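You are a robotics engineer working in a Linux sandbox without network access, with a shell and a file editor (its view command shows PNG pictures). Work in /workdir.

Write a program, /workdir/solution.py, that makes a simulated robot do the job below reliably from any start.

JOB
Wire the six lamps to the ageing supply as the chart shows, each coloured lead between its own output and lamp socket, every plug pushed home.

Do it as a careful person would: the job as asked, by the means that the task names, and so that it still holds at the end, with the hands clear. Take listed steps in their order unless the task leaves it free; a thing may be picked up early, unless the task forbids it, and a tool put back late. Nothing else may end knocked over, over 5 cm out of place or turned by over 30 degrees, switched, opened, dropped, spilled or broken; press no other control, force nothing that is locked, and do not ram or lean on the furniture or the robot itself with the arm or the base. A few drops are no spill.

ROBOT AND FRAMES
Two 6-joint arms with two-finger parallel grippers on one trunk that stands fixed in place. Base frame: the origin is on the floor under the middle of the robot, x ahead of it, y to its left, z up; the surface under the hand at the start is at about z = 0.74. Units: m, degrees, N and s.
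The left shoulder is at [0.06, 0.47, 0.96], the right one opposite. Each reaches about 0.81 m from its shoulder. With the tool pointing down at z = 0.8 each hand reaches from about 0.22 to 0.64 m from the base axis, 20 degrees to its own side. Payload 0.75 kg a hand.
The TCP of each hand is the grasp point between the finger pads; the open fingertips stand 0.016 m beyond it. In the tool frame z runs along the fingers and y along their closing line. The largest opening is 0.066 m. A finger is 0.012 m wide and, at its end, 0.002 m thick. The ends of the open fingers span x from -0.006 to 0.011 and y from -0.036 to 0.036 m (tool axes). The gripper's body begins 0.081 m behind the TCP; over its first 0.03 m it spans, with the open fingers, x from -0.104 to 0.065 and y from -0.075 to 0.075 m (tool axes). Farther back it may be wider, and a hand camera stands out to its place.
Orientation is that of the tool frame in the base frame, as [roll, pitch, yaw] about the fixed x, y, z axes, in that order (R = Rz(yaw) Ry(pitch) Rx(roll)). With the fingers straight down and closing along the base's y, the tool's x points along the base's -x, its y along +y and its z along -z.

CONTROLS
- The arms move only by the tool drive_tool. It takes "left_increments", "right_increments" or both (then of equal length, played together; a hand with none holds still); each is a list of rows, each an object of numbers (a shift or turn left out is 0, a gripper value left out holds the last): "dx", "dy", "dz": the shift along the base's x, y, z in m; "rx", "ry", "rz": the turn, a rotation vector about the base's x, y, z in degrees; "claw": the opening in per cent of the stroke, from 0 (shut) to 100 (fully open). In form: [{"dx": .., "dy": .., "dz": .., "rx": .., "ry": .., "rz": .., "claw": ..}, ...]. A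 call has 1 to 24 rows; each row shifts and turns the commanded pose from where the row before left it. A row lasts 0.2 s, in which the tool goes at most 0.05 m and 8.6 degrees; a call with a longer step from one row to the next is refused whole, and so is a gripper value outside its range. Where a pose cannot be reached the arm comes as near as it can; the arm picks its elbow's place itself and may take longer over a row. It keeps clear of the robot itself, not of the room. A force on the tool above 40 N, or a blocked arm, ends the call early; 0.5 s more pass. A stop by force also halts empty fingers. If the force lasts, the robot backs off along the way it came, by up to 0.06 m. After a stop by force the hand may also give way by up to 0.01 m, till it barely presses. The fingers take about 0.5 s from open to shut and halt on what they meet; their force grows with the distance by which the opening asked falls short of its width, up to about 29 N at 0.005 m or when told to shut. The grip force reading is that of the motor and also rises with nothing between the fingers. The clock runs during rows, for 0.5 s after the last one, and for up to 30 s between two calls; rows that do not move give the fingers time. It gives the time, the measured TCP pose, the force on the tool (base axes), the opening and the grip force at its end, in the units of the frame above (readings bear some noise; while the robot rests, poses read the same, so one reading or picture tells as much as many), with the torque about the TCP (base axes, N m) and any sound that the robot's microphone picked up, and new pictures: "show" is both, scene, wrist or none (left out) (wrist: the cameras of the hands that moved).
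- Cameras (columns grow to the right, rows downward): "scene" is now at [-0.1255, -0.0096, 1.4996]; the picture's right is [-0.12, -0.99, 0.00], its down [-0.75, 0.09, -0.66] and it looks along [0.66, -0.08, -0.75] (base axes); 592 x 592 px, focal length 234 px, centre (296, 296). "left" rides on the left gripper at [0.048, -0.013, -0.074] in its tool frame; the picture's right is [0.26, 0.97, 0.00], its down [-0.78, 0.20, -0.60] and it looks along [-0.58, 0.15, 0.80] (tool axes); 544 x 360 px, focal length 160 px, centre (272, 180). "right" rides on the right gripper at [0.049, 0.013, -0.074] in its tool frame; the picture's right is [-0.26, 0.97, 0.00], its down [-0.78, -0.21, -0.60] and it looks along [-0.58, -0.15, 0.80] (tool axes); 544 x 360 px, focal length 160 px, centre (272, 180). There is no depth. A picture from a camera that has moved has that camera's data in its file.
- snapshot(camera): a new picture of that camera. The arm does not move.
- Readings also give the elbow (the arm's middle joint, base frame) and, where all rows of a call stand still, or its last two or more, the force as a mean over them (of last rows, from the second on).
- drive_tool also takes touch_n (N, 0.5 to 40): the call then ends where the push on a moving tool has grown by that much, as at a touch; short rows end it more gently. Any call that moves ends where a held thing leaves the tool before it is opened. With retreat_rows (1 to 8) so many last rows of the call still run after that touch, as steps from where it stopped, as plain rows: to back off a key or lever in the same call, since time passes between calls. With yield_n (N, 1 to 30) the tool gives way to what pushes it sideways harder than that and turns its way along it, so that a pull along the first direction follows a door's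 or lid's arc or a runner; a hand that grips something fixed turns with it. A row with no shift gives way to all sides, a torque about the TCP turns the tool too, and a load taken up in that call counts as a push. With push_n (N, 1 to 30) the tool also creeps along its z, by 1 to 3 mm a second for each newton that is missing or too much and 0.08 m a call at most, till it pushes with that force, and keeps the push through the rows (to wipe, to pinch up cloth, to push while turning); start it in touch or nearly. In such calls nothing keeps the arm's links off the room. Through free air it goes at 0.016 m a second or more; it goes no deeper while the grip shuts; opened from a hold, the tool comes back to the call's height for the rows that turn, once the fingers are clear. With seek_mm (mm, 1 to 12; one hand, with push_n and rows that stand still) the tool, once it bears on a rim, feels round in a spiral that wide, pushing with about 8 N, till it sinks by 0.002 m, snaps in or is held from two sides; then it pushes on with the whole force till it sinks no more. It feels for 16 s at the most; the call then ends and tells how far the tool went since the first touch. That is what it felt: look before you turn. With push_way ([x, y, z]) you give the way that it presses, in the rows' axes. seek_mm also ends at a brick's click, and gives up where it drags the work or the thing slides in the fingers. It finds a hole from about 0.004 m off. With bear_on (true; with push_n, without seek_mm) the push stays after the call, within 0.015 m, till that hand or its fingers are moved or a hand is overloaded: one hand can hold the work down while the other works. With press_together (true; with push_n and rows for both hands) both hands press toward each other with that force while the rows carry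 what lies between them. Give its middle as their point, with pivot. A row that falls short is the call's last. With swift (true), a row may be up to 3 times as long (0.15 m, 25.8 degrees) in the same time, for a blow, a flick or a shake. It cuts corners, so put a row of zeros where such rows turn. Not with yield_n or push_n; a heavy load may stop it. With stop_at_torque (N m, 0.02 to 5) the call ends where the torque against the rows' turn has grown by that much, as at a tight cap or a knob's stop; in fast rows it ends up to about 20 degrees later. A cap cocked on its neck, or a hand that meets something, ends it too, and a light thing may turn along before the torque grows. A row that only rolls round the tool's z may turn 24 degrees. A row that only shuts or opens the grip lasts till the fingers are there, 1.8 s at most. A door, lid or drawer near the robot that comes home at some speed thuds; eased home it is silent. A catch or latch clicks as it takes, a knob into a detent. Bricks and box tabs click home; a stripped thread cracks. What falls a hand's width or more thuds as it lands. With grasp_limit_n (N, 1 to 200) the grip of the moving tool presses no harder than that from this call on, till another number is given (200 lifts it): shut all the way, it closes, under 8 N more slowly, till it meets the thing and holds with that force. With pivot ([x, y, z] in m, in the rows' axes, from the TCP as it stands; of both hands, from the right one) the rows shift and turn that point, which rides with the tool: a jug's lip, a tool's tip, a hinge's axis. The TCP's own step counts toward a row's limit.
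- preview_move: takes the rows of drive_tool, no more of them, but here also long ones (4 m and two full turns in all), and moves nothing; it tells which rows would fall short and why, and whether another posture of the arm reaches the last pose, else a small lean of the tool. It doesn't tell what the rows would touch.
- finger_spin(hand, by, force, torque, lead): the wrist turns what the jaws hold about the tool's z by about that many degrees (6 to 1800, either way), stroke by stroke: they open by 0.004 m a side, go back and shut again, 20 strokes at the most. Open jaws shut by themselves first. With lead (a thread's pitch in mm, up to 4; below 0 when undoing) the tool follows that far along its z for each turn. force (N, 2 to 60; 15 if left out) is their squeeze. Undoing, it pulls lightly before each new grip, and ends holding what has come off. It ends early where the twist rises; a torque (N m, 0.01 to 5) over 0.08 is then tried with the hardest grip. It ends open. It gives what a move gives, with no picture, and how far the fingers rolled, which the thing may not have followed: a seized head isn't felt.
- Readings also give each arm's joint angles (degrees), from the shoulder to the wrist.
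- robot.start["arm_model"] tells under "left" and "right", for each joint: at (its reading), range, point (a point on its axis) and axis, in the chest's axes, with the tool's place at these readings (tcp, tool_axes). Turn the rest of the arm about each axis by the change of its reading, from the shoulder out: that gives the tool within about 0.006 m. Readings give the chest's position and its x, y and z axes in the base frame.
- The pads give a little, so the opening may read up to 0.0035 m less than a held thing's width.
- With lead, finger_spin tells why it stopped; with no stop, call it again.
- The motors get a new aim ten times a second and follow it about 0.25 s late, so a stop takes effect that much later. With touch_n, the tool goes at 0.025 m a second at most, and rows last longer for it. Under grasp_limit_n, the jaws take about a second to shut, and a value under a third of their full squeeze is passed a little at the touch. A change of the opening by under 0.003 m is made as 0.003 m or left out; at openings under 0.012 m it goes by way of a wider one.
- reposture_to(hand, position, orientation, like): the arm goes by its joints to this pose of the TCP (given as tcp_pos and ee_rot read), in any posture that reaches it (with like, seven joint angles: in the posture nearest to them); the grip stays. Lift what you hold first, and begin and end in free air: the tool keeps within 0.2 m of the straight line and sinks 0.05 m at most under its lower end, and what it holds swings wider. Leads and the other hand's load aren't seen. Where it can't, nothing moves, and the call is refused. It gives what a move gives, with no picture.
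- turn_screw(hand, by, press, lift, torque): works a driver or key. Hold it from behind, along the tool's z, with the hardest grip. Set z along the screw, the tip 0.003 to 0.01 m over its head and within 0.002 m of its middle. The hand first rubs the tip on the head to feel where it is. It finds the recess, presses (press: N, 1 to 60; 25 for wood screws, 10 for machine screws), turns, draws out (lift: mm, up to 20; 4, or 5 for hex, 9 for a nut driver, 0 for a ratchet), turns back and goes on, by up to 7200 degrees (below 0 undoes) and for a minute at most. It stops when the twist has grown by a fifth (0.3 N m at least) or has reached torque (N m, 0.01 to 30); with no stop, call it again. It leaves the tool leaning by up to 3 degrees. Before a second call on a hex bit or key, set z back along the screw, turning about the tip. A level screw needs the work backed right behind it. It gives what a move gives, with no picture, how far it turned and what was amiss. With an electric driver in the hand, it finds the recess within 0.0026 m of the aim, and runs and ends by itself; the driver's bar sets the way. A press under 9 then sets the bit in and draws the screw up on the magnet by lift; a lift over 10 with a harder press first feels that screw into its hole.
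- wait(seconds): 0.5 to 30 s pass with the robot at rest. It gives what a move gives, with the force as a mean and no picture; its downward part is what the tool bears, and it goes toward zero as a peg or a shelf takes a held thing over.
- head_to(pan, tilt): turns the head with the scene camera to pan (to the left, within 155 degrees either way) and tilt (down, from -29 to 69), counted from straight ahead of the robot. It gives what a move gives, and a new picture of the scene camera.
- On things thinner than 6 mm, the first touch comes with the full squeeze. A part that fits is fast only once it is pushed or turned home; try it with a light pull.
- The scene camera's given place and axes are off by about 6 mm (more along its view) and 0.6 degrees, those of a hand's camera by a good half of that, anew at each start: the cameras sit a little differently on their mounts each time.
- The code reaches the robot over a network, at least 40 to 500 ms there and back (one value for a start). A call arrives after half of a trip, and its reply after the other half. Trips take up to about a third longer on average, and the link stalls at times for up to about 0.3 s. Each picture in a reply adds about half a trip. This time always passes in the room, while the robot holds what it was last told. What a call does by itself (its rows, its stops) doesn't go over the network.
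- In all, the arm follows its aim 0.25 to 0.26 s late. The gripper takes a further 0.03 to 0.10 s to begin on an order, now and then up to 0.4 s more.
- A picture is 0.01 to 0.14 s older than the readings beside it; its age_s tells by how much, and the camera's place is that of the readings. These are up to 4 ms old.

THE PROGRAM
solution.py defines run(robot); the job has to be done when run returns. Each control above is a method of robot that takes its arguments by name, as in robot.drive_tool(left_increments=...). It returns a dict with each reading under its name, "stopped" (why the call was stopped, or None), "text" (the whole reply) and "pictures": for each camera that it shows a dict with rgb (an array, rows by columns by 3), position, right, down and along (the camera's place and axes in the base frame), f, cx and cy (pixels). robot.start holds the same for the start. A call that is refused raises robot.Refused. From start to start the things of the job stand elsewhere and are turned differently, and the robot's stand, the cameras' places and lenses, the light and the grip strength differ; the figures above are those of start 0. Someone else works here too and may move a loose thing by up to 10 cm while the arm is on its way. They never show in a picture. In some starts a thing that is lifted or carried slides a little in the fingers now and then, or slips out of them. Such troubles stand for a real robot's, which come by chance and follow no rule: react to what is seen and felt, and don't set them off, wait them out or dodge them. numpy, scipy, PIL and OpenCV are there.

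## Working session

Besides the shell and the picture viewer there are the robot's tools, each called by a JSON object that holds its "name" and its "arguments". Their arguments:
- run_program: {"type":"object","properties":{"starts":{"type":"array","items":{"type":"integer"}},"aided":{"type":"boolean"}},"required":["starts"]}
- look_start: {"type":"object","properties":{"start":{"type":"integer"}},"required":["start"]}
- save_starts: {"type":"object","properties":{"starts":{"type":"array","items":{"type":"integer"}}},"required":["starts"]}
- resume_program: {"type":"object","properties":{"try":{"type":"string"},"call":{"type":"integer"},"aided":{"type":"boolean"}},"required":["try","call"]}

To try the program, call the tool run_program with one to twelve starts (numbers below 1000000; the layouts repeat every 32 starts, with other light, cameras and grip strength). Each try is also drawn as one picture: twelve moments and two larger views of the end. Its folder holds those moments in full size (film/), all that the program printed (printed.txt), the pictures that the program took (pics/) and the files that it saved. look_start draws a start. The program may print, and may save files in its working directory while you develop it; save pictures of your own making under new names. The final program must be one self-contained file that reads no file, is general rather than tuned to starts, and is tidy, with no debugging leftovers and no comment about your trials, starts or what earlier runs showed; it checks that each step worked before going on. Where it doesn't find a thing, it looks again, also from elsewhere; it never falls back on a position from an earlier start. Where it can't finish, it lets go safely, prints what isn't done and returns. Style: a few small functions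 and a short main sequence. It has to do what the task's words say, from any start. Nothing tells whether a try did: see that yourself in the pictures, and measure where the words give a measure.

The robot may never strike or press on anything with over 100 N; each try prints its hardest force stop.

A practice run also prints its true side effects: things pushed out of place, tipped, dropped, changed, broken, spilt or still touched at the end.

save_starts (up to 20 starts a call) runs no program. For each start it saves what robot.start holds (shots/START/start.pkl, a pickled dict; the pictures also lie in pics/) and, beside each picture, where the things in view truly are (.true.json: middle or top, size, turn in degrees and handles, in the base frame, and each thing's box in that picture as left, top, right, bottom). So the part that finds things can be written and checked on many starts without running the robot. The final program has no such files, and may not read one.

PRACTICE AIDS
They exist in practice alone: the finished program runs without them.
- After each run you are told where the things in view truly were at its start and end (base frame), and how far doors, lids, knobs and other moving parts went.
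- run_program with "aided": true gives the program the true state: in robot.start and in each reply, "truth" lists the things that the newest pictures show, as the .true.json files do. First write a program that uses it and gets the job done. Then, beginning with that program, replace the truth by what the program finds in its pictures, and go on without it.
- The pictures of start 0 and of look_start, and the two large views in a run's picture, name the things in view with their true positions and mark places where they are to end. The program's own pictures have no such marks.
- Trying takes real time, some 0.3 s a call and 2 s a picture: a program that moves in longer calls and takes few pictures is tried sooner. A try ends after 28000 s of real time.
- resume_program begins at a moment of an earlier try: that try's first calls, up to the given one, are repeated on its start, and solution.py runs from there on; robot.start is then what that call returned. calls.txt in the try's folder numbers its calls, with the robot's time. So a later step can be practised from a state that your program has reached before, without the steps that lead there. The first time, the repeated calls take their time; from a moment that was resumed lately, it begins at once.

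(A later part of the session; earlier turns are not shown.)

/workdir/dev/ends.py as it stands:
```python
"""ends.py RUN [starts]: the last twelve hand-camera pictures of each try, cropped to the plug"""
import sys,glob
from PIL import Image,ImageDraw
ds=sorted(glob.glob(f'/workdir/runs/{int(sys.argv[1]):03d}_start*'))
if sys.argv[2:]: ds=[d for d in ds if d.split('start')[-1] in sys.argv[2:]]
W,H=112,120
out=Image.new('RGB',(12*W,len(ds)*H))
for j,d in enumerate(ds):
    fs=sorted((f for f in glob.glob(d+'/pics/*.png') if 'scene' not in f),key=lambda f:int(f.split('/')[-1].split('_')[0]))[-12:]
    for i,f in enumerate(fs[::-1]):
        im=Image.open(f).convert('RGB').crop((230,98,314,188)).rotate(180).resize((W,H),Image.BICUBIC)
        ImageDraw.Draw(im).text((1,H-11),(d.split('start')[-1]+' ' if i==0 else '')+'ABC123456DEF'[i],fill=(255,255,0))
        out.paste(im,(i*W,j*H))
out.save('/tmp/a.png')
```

View /tmp/b.png

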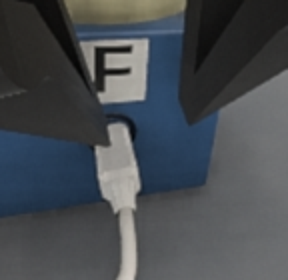

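{"name": "run_program", "arguments": {"starts": [332,333,334,335,336,337,338,339,340,341,342,343]}}

```text
start 332: the program ran to its end; ended at 791 s after 608 calls; force stops 0; side effects: none; picture: runs/038_start332/film.png
truly, at the start (base frame, m): red lead middle [0.338, -0.041, 0.743]; red plug middle [0.262, 0.076, 0.746], turned -91.0 degrees; red plug middle [0.308, 0.095, 0.746], turned -40.0 degrees; yellow lead middle [0.332, 0.365, 0.743]; yellow plug middle [0.36, 0.5, 0.746], turned -167.0 degrees; yellow plug middle [0.407, 0.482, 0.746], turned -67.0 degrees; green lead middle [0.237, -0.116, 0.743]; green plug middle [0.269, -0.251, 0.746], turned -89.0 degrees; green plug middle [0.314, -0.231, 0.746], turned -48.0 degrees; blue lead middle [0.334, 0.231, 0.744]; blue plug middle [0.272, 0.356, 0.747], turned -73.0 degrees; blue plug middle [0.318, 0.367, 0.747], turned -69.0 degrees; white lead middle [0.353, -0.252, 0.743]; white plug middle [0.307, -0.383, 0.746], turned -118.0 degrees; white plug middle [0.357, -0.391, 0.746], turned -77.0 degrees; orange lead middle [0.422, 0.182, 0.743]
truly, at the end (base frame, m): red lead middle [0.402, 0.242, 0.757]; red plug middle [0.481, 0.37, 0.78], turned 87.0 degrees; yellow lead middle [0.41, 0.287, 0.762]; yellow plug middle [0.481, 0.464, 0.78], turned 91.0 degrees; green lead middle [0.428, -0.015, 0.762]; green plug middle [0.481, -0.176, 0.78], turned -90.0 degrees; blue lead middle [0.443, 0.115, 0.759]; white lead middle [0.399, -0.188, 0.767]; white plug middle [0.481, -0.025, 0.78], turned 119.0 degrees; white plug middle [0.48, -0.364, 0.781], turned 1.0 degrees; orange lead middle [0.383, -0.164, 0.784]; orange plug middle [0.481, -0.075, 0.78], turned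 -148.0 degrees; orange plug middle [0.48, -0.27, 0.78], turned -163.0 degrees; sample lamp middle [0.545, 0.464, 0.848], turned 90.0 degrees; sample lamp middle [0.545, -0.364, 0.848], turned -170.0 degrees; sample lamp middle [0.545, 0.37, 0.848], turned 140.0 degrees
All six leads are wired as the chart shows: {'orange': '6E', 'blue': '4C', 'yellow': '2A', 'red': '1B', 'green': '3D', 'white': '5F'}

start 333: the program ran to its end; ended at 1521 s after 1063 calls; force stops 0; side effects: none; picture: runs/038_start333/film.png
truly, at the start (base frame, m): red lead middle [0.414, -0.172, 0.743]; red plug middle [0.325, -0.066, 0.746], turned -84.0 degrees; red plug middle [0.368, -0.041, 0.746], turned -33.0 degrees; yellow lead middle [0.416, 0.101, 0.744]; yellow plug middle [0.369, 0.234, 0.746], turned 161.0 degrees; yellow plug middle [0.391, 0.23, 0.747], turned -69.0 degrees; green lead middle [0.399, -0.423, 0.743]; green plug middle [0.332, -0.545, 0.746], turned -128.0 degrees; green plug middle [0.38, -0.561, 0.746], turned -86.0 degrees; blue lead middle [0.347, 0.274, 0.743]; blue plug middle [0.39, 0.402, 0.746], turned -82.0 degrees; blue plug middle [0.436, 0.382, 0.746], turned -44.0 degrees; white lead middle [0.508, -0.247, 0.743]; white plug middle [0.48, -0.372, 0.746], turned -110.0 degrees; white plug middle [0.527, -0.389, 0.746], turned -134.0 degrees; orange lead middle [0.454, 0.068, 0.743]
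truly, at the end (base frame, m): red lead middle [0.443, 0.105, 0.774]; red plug middle [0.531, 0.22, 0.78], turned -14.0 degrees; yellow lead middle [0.439, 0.133, 0.762]; yellow plug middle [0.531, -0.025, 0.78], turned 67.0 degrees; yellow plug middle [0.531, 0.314, 0.78], turned -90.0 degrees; green lead middle [0.469, -0.169, 0.765]; green plug middle [0.531, -0.075, 0.78], turned 19.0 degrees; green plug middle [0.531, -0.326, 0.78], turned 3.0 degrees; blue lead middle [0.431, -0.003, 0.774]; blue plug middle [0.531, -0.125, 0.78], turned 170.0 degrees; white lead middle [0.479, -0.346, 0.77]; white plug middle [0.531, -0.175, 0.78], turned 106.0 degrees; white plug middle [0.531, -0.514, 0.78], turned -90.0 degrees; orange lead middle [0.484, -0.273, 0.756]; orange plug middle [0.531, -0.225, 0.78], turned -53.0 degrees; orange plug middle [0.531, -0.419, 0.78], turned 128.0 degrees
Retrying: the fingers missed the red cable
Retrying: the fingers missed the red cable
Retrying: the fingers missed the red cable
Retrying: the fingers missed the red cable
Retrying: the fingers missed the red cable
Retrying: the fingers missed the red cable
Retrying: the fingers missed the red cable
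Retrying: the fingers missed the red cable
All six leads are wired as the chart shows: {'white': '5F', 'orange': '6E', 'yellow': '2A', 'red': '1B', 'green': '3D', 'blue': '4C'}

start 334: the program ran to its end; ended at 1029 s after 655 calls; force stops 0; side effects: none; picture: runs/038_start334/film.png
truly, at the start (base frame, m): red lead middle [0.25, -0.167, 0.743]; red plug middle [0.265, -0.029, 0.746], turned -59.0 degrees; yellow lead middle [0.374, 0.28, 0.743]; yellow plug middle [0.391, 0.417, 0.746], turned 102.0 degrees; yellow plug middle [0.439, 0.403, 0.746], turned 169.0 degrees; green lead middle [0.331, -0.361, 0.743]; green plug middle [0.344, -0.499, 0.746], turned -94.0 degrees; green plug middle [0.392, -0.485, 0.746], turned -52.0 degrees; blue lead middle [0.349, 0.17, 0.744]; blue plug middle [0.385, 0.304, 0.746], turned -119.0 degrees; blue plug middle [0.43, 0.282, 0.746], turned 162.0 degrees; white lead middle [0.441, -0.208, 0.743]; white plug middle [0.372, -0.325, 0.746], turned -133.0 degrees; white plug middle [0.417, -0.347, 0.746], turned -117.0 degrees; orange lead middle [0.454, 0.126, 0.743]; orange plug middle [0.396, 0.011, 0.746], turned -104.0 degrees
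truly, at the end (base frame, m): red lead middle [0.403, 0.187, 0.769]; red plug middle [0.48, 0.32, 0.78], turned 91.0 degrees; yellow lead middle [0.402, 0.239, 0.767]; yellow plug middle [0.48, 0.414, 0.78], turned 99.0 degrees; green lead middle [0.408, -0.066, 0.763]; green plug middle [0.481, 0.025, 0.78], turned -78.0 degrees; green plug middle [0.481, -0.226, 0.78], turned 58.0 degrees; blue lead middle [0.406, 0.106, 0.757]; blue plug middle [0.481, -0.025, 0.78], turned -90.0 degrees; blue plug middle [0.481, 0.226, 0.78], turned -90.0 degrees; white lead middle [0.41, -0.238, 0.762]; white plug middle [0.481, -0.075, 0.78], turned 58.0 degrees; white plug middle [0.481, -0.414, 0.78], turned 82.0 degrees; orange lead middle [0.395, -0.187, 0.772]; orange plug middle [0.481, -0.124, 0.78], turned -85.0 degrees; orange plug middle [0.481, -0.32, 0.78], turned -78.0 degrees
All six leads are wired as the chart shows: {'white': '5F', 'orange': '6E', 'blue': '4C', 'yellow': '2A', 'red': '1B', 'green': '3D'}

start 335: the program ran to its end; ended at 783 s after 598 calls; force stops 0; side effects: none; picture: runs/038_start335/film.png
truly, at the start (base frame, m): red lead middle [0.306, -0.034, 0.744]; red plug middle [0.266, 0.098, 0.746], turned -64.0 degrees; red plug middle [0.341, 0.107, 0.75], turned -148.0 degrees; yellow lead middle [0.374, 0.182, 0.743]; yellow plug middle [0.362, 0.324, 0.746], turned 131.0 degrees; yellow plug middle [0.409, 0.306, 0.746], turned -82.0 degrees; green lead middle [0.357, -0.213, 0.744]; green plug middle [0.271, -0.32, 0.746], turned 150.0 degrees; green plug middle [0.314, -0.345, 0.747], turned -119.0 degrees; blue lead middle [0.326, 0.366, 0.743]; blue plug middle [0.341, 0.502, 0.746], turned -64.0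 degrees; blue plug middle [0.389, 0.491, 0.746], turned -139.0 degrees; white lead middle [0.387, -0.273, 0.743]; white plug middle [0.399, -0.411, 0.746], turned 172.0 degrees; white plug middle [0.447, -0.398, 0.746], turned 158.0 degrees; orange lead middle [0.329, 0.077, 0.743]
truly, at the end (base frame, m): red lead middle [0.432, 0.201, 0.755]; red plug middle [0.481, 0.125, 0.78], turned 76.0 degrees; red plug middle [0.48, 0.32, 0.78], turned 98.0 degrees; yellow lead middle [0.433, 0.231, 0.76]; yellow plug middle [0.481, 0.075, 0.78], turned -87.0 degrees; yellow plug middle [0.48, 0.414, 0.78], turned 98.0 degrees; green lead middle [0.424, -0.064, 0.762]; green plug middle [0.481, 0.025, 0.78], turned -84.0 degrees; green plug middle [0.481, -0.226, 0.78], turned -1.0 degrees; blue lead middle [0.387, 0.099, 0.762]; blue plug middle [0.481, -0.025, 0.78], turned -86.0 degrees; blue plug middle [0.481, 0.226, 0.78], turned 106.0 degrees; white lead middle [0.41, -0.232, 0.762]; white plug middle [0.481, -0.075, 0.78], turned -95.0 degrees; white plug middle [0.481, -0.414, 0.78], turned 85.0 degrees; orange lead middle [0.439, -0.17, 0.76]
All six leads are wired as the chart shows: {'orange': '6E', 'yellow': '2A', 'red': '1B', 'green': '3D', 'white': '5F', 'blue': '4C'}

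start 336: the program ran to its end; ended at 1167 s after 886 calls; force stops 0; side effects: none; picture: runs/038_start336/film.png
truly, at the start (base frame, m): red lead middle [0.267, -0.073, 0.743]; red plug middle [0.239, 0.063, 0.746], turned -121.0 degrees; red plug middle [0.289, 0.064, 0.747], turned 90.0 degrees; yellow lead middle [0.379, 0.13, 0.744]; yellow plug middle [0.371, 0.268, 0.746], turned -51.0 degrees; yellow plug middle [0.421, 0.262, 0.746], turned -35.0 degrees; green lead middle [0.27, -0.241, 0.744]; green plug middle [0.279, -0.38, 0.746], turned -165.0 degrees; green plug middle [0.327, -0.367, 0.746], turned -163.0 degrees; blue lead middle [0.272, 0.156, 0.743]; blue plug middle [0.224, 0.275, 0.746], turned -105.0 degrees; blue plug middle [0.272, 0.29, 0.746], turned -72.0 degrees; white lead middle [0.431, -0.343, 0.743]; white plug middle [0.365, -0.463, 0.746], turned -140.0 degrees; white plug middle [0.411, -0.481, 0.746], turned -105.0 degrees; orange lead middle [0.389, -0.004, 0.744]
truly, at the end (base frame, m): red lead middle [0.414, 0.147, 0.756]; red plug middle [0.481, 0.27, 0.78], turned -80.0 degrees; yellow lead middle [0.428, 0.183, 0.761]; yellow plug middle [0.481, 0.364, 0.78], turned 89.0 degrees; green lead middle [0.396, -0.117, 0.772]; green plug middle [0.481, -0.025, 0.78], turned 156.0 degrees; green plug middle [0.481, -0.276, 0.78], turned -90.0 degrees; blue lead middle [0.428, 0.041, 0.754]; blue plug middle [0.48, -0.075, 0.779], turned 2.0 degrees; white lead middle [0.407, -0.282, 0.765]; white plug middle [0.481, -0.125, 0.78], turned 24.0 degrees; white plug middle [0.481, -0.464, 0.78], turned -92.0 degrees; orange lead middle [0.417, -0.205, 0.759]; orange plug middle [0.481,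 -0.175, 0.78], turned -125.0 degrees; orange plug middle [0.481, -0.37, 0.78], turned 91.0 degrees; sample lamp middle [0.545, -0.464, 0.848], turned -170.0 degrees
A plug was heard to come out; checking them all.
Retrying: a cable lies over the yellow plug
Retrying: a cable lies over the yellow plug
Retrying: something is in the fingers' way
All six leads are wired as the chart shows: {'orange': '6E', 'blue': '4C', 'yellow': '2A', 'red': '1B', 'green': '3D', 'white': '5F'}

start 337: the program ran to its end; ended at 688 s after 611 calls; force stops 1, the hardest at 40 N; side effects: none; picture: runs/038_start337/film.png
truly, at the start (base frame, m): red lead middle [0.324, -0.081, 0.744]; red plug middle [0.28, 0.051, 0.746], turned -154.0 degrees; red plug middle [0.33, 0.055, 0.747], turned -78.0 degrees; yellow lead middle [0.432, 0.278, 0.743]; yellow plug middle [0.406, 0.414, 0.746], turned -123.0 degrees; yellow plug middle [0.456, 0.414, 0.746], turned -98.0 degrees; green lead middle [0.344, -0.342, 0.743]; green plug middle [0.356, -0.48, 0.746], turned -103.0 degrees; green plug middle [0.404, -0.467, 0.746], turned -163.0 degrees; blue lead middle [0.336, 0.184, 0.744]; blue plug middle [0.3, 0.317, 0.746], turned 1.0 degrees; blue plug middle [0.35, 0.322, 0.746], turned 33.0 degrees; white lead middle [0.369, -0.227, 0.743]; white plug middle [0.391, -0.376, 0.746], turned -178.0 degrees; white plug middle [0.436, -0.334, 0.746], turned -138.0 degrees; orange lead middle [0.344, 0.037, 0.743]
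truly, at the end (base frame, m): red lead middle [0.411, 0.242, 0.761]; red plug middle [0.531, 0.32, 0.78], turned -71.0 degrees; red plug middle [0.531, 0.125, 0.78], turned -79.0 degrees; yellow lead middle [0.447, 0.245, 0.767]; yellow plug middle [0.53, 0.075, 0.78], turned 132.0 degrees; yellow plug middle [0.531, 0.414, 0.78], turned 65.0 degrees; green lead middle [0.456, -0.066, 0.768]; green plug middle [0.53, 0.025, 0.781], turned -80.0 degrees; green plug middle [0.531, -0.226, 0.78], turned 127.0 degrees; blue lead middle [0.488, 0.051, 0.76]; blue plug middle [0.531, -0.025, 0.78], turned 160.0 degrees; blue plug middle [0.531, 0.225, 0.78], turned -83.0 degrees; white lead middle [0.434, -0.244, 0.76]; white plug middle [0.531, -0.414, 0.78], turned 101.0 degrees; white plug middle [0.531, -0.075, 0.78], turned -72.0 degrees; orange lead middle [0.486, -0.162, 0.758]
Retrying: stopped in row 1 (left hand): the force on the tool passed its limit at 40 N (the readings are from after the stop); the commanded pose is now the measured one
All six leads are wired as the chart shows: {'orange': '6E', 'blue': '4C', 'yellow': '2A', 'red': '1B', 'white': '5F', 'green': '3D'}

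start 338: the program ran to its end; ended at 739 s after 643 calls; force stops 1, the hardest at 40 N; side effects: none; picture: runs/038_start338/film.png
truly, at the start (base frame, m): red lead middle [0.254, -0.007, 0.742]; red plug middle [0.279, 0.13, 0.746], turned -109.0 degrees; red plug middle [0.326, 0.112, 0.746], turned -22.0 degrees; yellow lead middle [0.45, 0.343, 0.743]; yellow plug middle [0.381, 0.463, 0.746], turned -105.0 degrees; yellow plug middle [0.428, 0.48, 0.746], turned -79.0 degrees; green lead middle [0.319, -0.167, 0.743]; green plug middle [0.268, -0.296, 0.746], turned -121.0 degrees; green plug middle [0.317, -0.306, 0.746], turned -79.0 degrees; blue lead middle [0.336, 0.335, 0.743]; blue plug middle [0.286, 0.464, 0.746], turned -37.0 degrees; blue plug middle [0.335, 0.473, 0.746], turned -122.0 degrees; white lead middle [0.393, -0.231, 0.743]; white plug middle [0.376, -0.368, 0.746], turned -107.0 degrees; white plug middle [0.426, -0.366, 0.746], turned -65.0 degrees; orange lead middle [0.511, -0.021, 0.743]
truly, at the end (base frame, m): red lead middle [0.407, 0.255, 0.756]; red plug middle [0.53, 0.369, 0.78], turned -83.0 degrees; red plug middle [0.531, 0.175, 0.78], turned -78.0 degrees; yellow lead middle [0.438, 0.295, 0.768]; yellow plug middle [0.531, 0.125, 0.78], turned -72.0 degrees; yellow plug middle [0.531, 0.464, 0.78], turned 91.0 degrees; green lead middle [0.498, -0.036, 0.763]; green plug middle [0.531, -0.176, 0.78], turned -106.0 degrees; green plug middle [0.53, 0.075, 0.78], turned -89.0 degrees; blue lead middle [0.485, 0.14, 0.764]; blue plug middle [0.531, 0.276, 0.78], turned 87.0 degrees; blue plug middle [0.531, 0.025, 0.78], turned 128.0 degrees; white lead middle [0.448, -0.187,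 0.765]; white plug middle [0.531, -0.025, 0.78], turned -158.0 degrees; white plug middle [0.531, -0.364, 0.78], turned 97.0 degrees; orange lead middle [0.428, -0.163, 0.762]
All six leads are wired as the chart shows: {'red': '1B', 'orange': '6E', 'green': '3D', 'white': '5F', 'blue': '4C', 'yellow': '2A'}

start 339: the program ran to its end; ended at 664 s after 572 calls; force stops 0; side effects: none; picture: runs/038_start339/film.png
truly, at the start (base frame, m): red lead middle [0.309, 0.055, 0.743]; red plug middle [0.282, 0.192, 0.746], turned 118.0 degrees; red plug middle [0.323, 0.19, 0.746], turned -78.0 degrees; yellow lead middle [0.415, 0.176, 0.743]; yellow plug middle [0.324, 0.28, 0.746], turned -98.0 degrees; yellow plug middle [0.367, 0.306, 0.746], turned 114.0 degrees; green lead middle [0.232, -0.384, 0.743]; green plug middle [0.249, -0.521, 0.746], turned -91.0 degrees; green plug middle [0.296, -0.506, 0.746], turned -54.0 degrees; blue lead middle [0.402, 0.285, 0.744]; blue plug middle [0.306, 0.373, 0.746], turned -153.0 degrees; blue plug middle [0.337, 0.416, 0.746], turned -161.0 degrees; white lead middle [0.315, -0.208, 0.743]; white plug middle [0.341, -0.345, 0.746], turned -89.0 degrees; white plug middle [0.387, -0.327, 0.746], turned -47.0 degrees; orange lead middle [0.382, 0.084, 0.743]
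truly, at the end (base frame, m): red lead middle [0.436, 0.123, 0.762]; red plug middle [0.481, 0.075, 0.78], turned -170.0 degrees; red plug middle [0.481, 0.27, 0.78], turned 63.0 degrees; yellow lead middle [0.41, 0.181, 0.762]; yellow plug middle [0.481, 0.364, 0.78], turned 90.0 degrees; green lead middle [0.441, -0.115, 0.758]; green plug middle [0.481, -0.276, 0.78], turned 134.0 degrees; blue lead middle [0.439, 0.047, 0.764]; blue plug middle [0.481, -0.075, 0.78], turned -90.0 degrees; blue plug middle [0.481, 0.176, 0.78], turned -11.0 degrees; white lead middle [0.395, -0.294, 0.768]; white plug middle [0.481, -0.125, 0.78], turned 104.0 degrees; white plug middle [0.481, -0.464, 0.78], turned -89.0 degrees; orange lead middle [0.363, -0.265, 0.768]; orange plug middle [0.481, -0.175, 0.78], turned -90.0 degrees; orange plug middle [0.481, -0.37, 0.78], turned 33.0 degrees
All six leads are wired as the chart shows: {'white': '5F', 'orange': '6E', 'red': '1B', 'green': '3D', 'blue': '4C', 'yellow': '2A'}

start 340: the program ran to its end; ended at 1261 s after 784 calls; force stops 0; side effects: none; picture: runs/038_start340/film.png
truly, at the start (base frame, m): red lead middle [0.318, -0.081, 0.743]; red plug middle [0.33, 0.054, 0.746], turned -102.0 degrees; red plug middle [0.379, 0.046, 0.746], turned -72.0 degrees; yellow lead middle [0.466, 0.249, 0.743]; yellow plug middle [0.426, 0.367, 0.746], turned -84.0 degrees; yellow plug middle [0.469, 0.392, 0.746], turned 20.0 degrees; green lead middle [0.336, -0.319, 0.744]; green plug middle [0.247, -0.432, 0.746], turned 90.0 degrees; green plug middle [0.296, -0.447, 0.746], turned -81.0 degrees; blue lead middle [0.398, 0.32, 0.743]; blue plug middle [0.327, 0.429, 0.746], turned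 -55.0 degrees; blue plug middle [0.367, 0.458, 0.746], turned 34.0 degrees; white lead middle [0.407, -0.316, 0.744]; white plug middle [0.372, -0.445, 0.746], turned -113.0 degrees; white plug middle [0.418, -0.459, 0.746], turned 76.0 degrees; orange lead middle [0.398, 0.083, 0.743]
truly, at the end (base frame, m): red lead middle [0.373, 0.221, 0.76]; red plug middle [0.48, 0.32, 0.781], turned 105.0 degrees; yellow lead middle [0.399, 0.243, 0.767]; yellow plug middle [0.481, 0.414, 0.78], turned 91.0 degrees; green lead middle [0.409, -0.117, 0.766]; green plug middle [0.481, -0.226, 0.78], turned -96.0 degrees; green plug middle [0.481, 0.025, 0.78], turned -91.0 degrees; blue lead middle [0.39, 0.097, 0.762]; white lead middle [0.393, -0.231, 0.756]; white plug middle [0.48, -0.414, 0.78], turned 82.0 degrees; white plug middle [0.481, -0.075, 0.78], turned 175.0 degrees; orange lead middle [0.428, -0.209, 0.762]; orange plug middle [0.481, -0.125, 0.78], turned 105.0 degrees; orange plug middle [0.481, -0.32, 0.78], turned 96.0 degrees; sample lamp middle [0.545, 0.414, 0.848], turned 90.0 degrees; sample lamp middle [0.545, -0.414, 0.848], turned -170.0 degrees
Retrying: no white plug lies there
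Retrying: no white plug lies there
Retrying: no white plug lies there
All six leads are wired as the chart shows: {'orange': '6E', 'red': '1B', 'green': '3D', 'white': '5F', 'blue': '4C', 'yellow': '2A'}

start 341: the program ran to its end; ended at 876 s after 716 calls; force stops 0; side effects: none; picture: runs/038_start341/film.png
truly, at the start (base frame, m): red lead middle [0.279, -0.058, 0.743]; red plug middle [0.26, 0.079, 0.746], turned -116.0 degrees; red plug middle [0.31, 0.077, 0.746], turned -65.0 degrees; yellow lead middle [0.432, 0.264, 0.743]; yellow plug middle [0.357, 0.377, 0.746], turned 106.0 degrees; yellow plug middle [0.401, 0.4, 0.746], turned 128.0 degrees; green lead middle [0.251, -0.262, 0.743]; green plug middle [0.253, -0.4, 0.746], turned -98.0 degrees; green plug middle [0.302, -0.39, 0.746], turned -57.0 degrees; blue lead middle [0.358, 0.185, 0.743]; blue plug middle [0.268, 0.29, 0.746], turned -22.0 degrees; blue plug middle [0.311, 0.315, 0.746], turned -98.0 degrees; white lead middle [0.423, -0.298, 0.743]; white plug middle [0.379, -0.43, 0.746], turned -118.0 degrees; white plug middle [0.428, -0.437, 0.746], turned -76.0 degrees; orange lead middle [0.4, 0.014, 0.743]
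truly, at the end (base frame, m): red lead middle [0.43, 0.154, 0.755]; red plug middle [0.481, 0.27, 0.78], turned -97.0 degrees; yellow lead middle [0.391, 0.195, 0.77]; yellow plug middle [0.481, 0.364, 0.78], turned 98.0 degrees; green lead middle [0.435, -0.14, 0.764]; green plug middle [0.481, -0.276, 0.78], turned -10.0 degrees; green plug middle [0.48, -0.025, 0.779], turned 157.0 degrees; blue lead middle [0.422, 0.018, 0.764]; blue plug middle [0.481, -0.075, 0.78], turned -92.0 degrees; white lead middle [0.388, -0.296, 0.769]; white plug middle [0.481, -0.125, 0.78], turned -84.0 degrees; white plug middle [0.481, -0.464, 0.78], turned -90.0 degrees; orange lead middle [0.356, -0.258, 0.756]; orange plug middle [0.48, -0.369, 0.78], turned -128.0 degrees; orange plug middle [0.481, -0.175, 0.78], turned 120.0 degrees; sample lamp middle [0.545, -0.464, 0.848], turned -170.0 degrees
All six leads are wired as the chart shows: {'orange': '6E', 'red': '1B', 'green': '3D', 'white': '5F', 'blue': '4C', 'yellow': '2A'}

start 342: the program ran to its end; ended at 1040 s after 829 calls; force stops 1, the hardest at 40 N; side effects: none; picture: runs/038_start342/film.png
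truly, at the start (base frame, m): red lead middle [0.371, 0.011, 0.743]; red plug middle [0.378, 0.149, 0.746], turned -128.0 degrees; red plug middle [0.426, 0.138, 0.746], turned -73.0 degrees; yellow lead middle [0.427, 0.191, 0.744]; yellow plug middle [0.387, 0.323, 0.746], turned -139.0 degrees; yellow plug middle [0.435, 0.329, 0.746], turned -94.0 degrees; green lead middle [0.281, -0.221, 0.743]; green plug middle [0.279, -0.36, 0.746], turned -100.0 degrees; green plug middle [0.328, -0.351, 0.746], turned -59.0 degrees; blue lead middle [0.363, 0.338, 0.743]; blue plug middle [0.343, 0.462, 0.746], turned -79.0 degrees; blue plug middle [0.39, 0.477, 0.746], turned 28.0 degrees; white lead middle [0.45, -0.152, 0.743]; white plug middle [0.375, -0.269, 0.746], turned -132.0 degrees; white plug middle [0.421, -0.287, 0.746], turned -90.0 degrees; orange lead middle [0.44, 0.116, 0.744]
truly, at the end (base frame, m): red lead middle [0.483, 0.232, 0.764]; red plug middle [0.531, 0.175, 0.78], turned -77.0 degrees; red plug middle [0.531, 0.37, 0.78], turned 84.0 degrees; yellow lead middle [0.447, 0.278, 0.756]; yellow plug middle [0.531, 0.125, 0.78], turned -45.0 degrees; yellow plug middle [0.531, 0.464, 0.779], turned 84.0 degrees; green lead middle [0.468, -0.041, 0.759]; green plug middle [0.531, -0.176, 0.78], turned -154.0 degrees; green plug middle [0.531, 0.075, 0.78], turned -87.0 degrees; blue lead middle [0.443, 0.156, 0.759]; blue plug middle [0.53, 0.025, 0.779], turned -6.0 degrees; blue plug middle [0.531, 0.276, 0.78], turned -80.0 degrees; white lead middle [0.443, -0.187, 0.769]; white plug middle [0.531, -0.025, 0.78], turned 112.0 degrees; white plug middle [0.531, -0.364, 0.78], turned 84.0 degrees; orange lead middle [0.466, -0.114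, 0.769]
Retrying: the fingers hold 2 mm
Retrying: stopped in row 7 (left hand): the held thing left the tool; the commanded pose is now the measured one
All six leads are wired as the chart shows: {'red': '1B', 'white': '5F', 'orange': '6E', 'blue': '4C', 'yellow': '2A', 'green': '3D'}

start 343: the program ran to its end; ended at 1269 s after 825 calls; force stops 0; side effects: none; picture: runs/038_start343/film.png
truly, at the start (base frame, m): red lead middle [0.422, -0.091, 0.745]; red plug middle [0.367, 0.037, 0.746], turned -82.0 degrees; red plug middle [0.425, 0.048, 0.746], turned -107.0 degrees; yellow lead middle [0.439, 0.202, 0.755]; yellow plug middle [0.391, 0.317, 0.747], turned -150.0 degrees; yellow plug middle [0.457, 0.345, 0.746], turned 174.0 degrees; green lead middle [0.258, -0.219, 0.743]; green plug middle [0.227, -0.354, 0.746], turned -112.0 degrees; green plug middle [0.277, -0.356, 0.746], turned -71.0 degrees; blue lead middle [0.311, 0.414, 0.743]; blue plug middle [0.325, 0.552, 0.746], turned -64.0 degrees; blue plug middle [0.373, 0.538, 0.746], turned -149.0 degrees; white lead middle [0.412, -0.173, 0.743]; white plug middle [0.407, -0.312, 0.746], turned -56.0 degrees; white plug middle [0.456, -0.303, 0.746], turned -137.0 degrees; orange lead middle [0.454, 0.128, 0.751]
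truly, at the end (base frame, m): red lead middle [0.396, 0.24, 0.763]; red plug middle [0.481, 0.175, 0.78], turned 23.0 degrees; red plug middle [0.481, 0.37, 0.78], turned 88.0 degrees; yellow lead middle [0.417, 0.276, 0.767]; yellow plug middle [0.481, 0.125, 0.78], turned 145.0 degrees; yellow plug middle [0.48, 0.463, 0.78], turned 94.0 degrees; green lead middle [0.447, -0.035, 0.762]; green plug middle [0.481, -0.176, 0.78], turned -108.0 degrees; green plug middle [0.481, 0.075, 0.78], turned -91.0 degrees; blue lead middle [0.38, 0.149, 0.771]; blue plug middle [0.48, 0.025, 0.779], turned 7.0 degrees; blue plug middle [0.481, 0.276, 0.78], turned 76.0 degrees; white lead middle [0.408, -0.183, 0.763]; white plug middle [0.481, -0.025, 0.78], turned 46.0 degrees; white plug middle [0.481, -0.364, 0.78], turned 83.0 degrees; orange lead middle [0.417, -0.103, 0.762]
A plug was heard to come out; checking them all.
All six leads are wired as the chart shows: {'orange': '6E', 'yellow': '2A', 'red': '1B', 'green': '3D', 'white': '5F', 'blue': '4C'}
```

```bash
cd /workdir/dev && python3 ends.py 38
```

```text
(no output)
```

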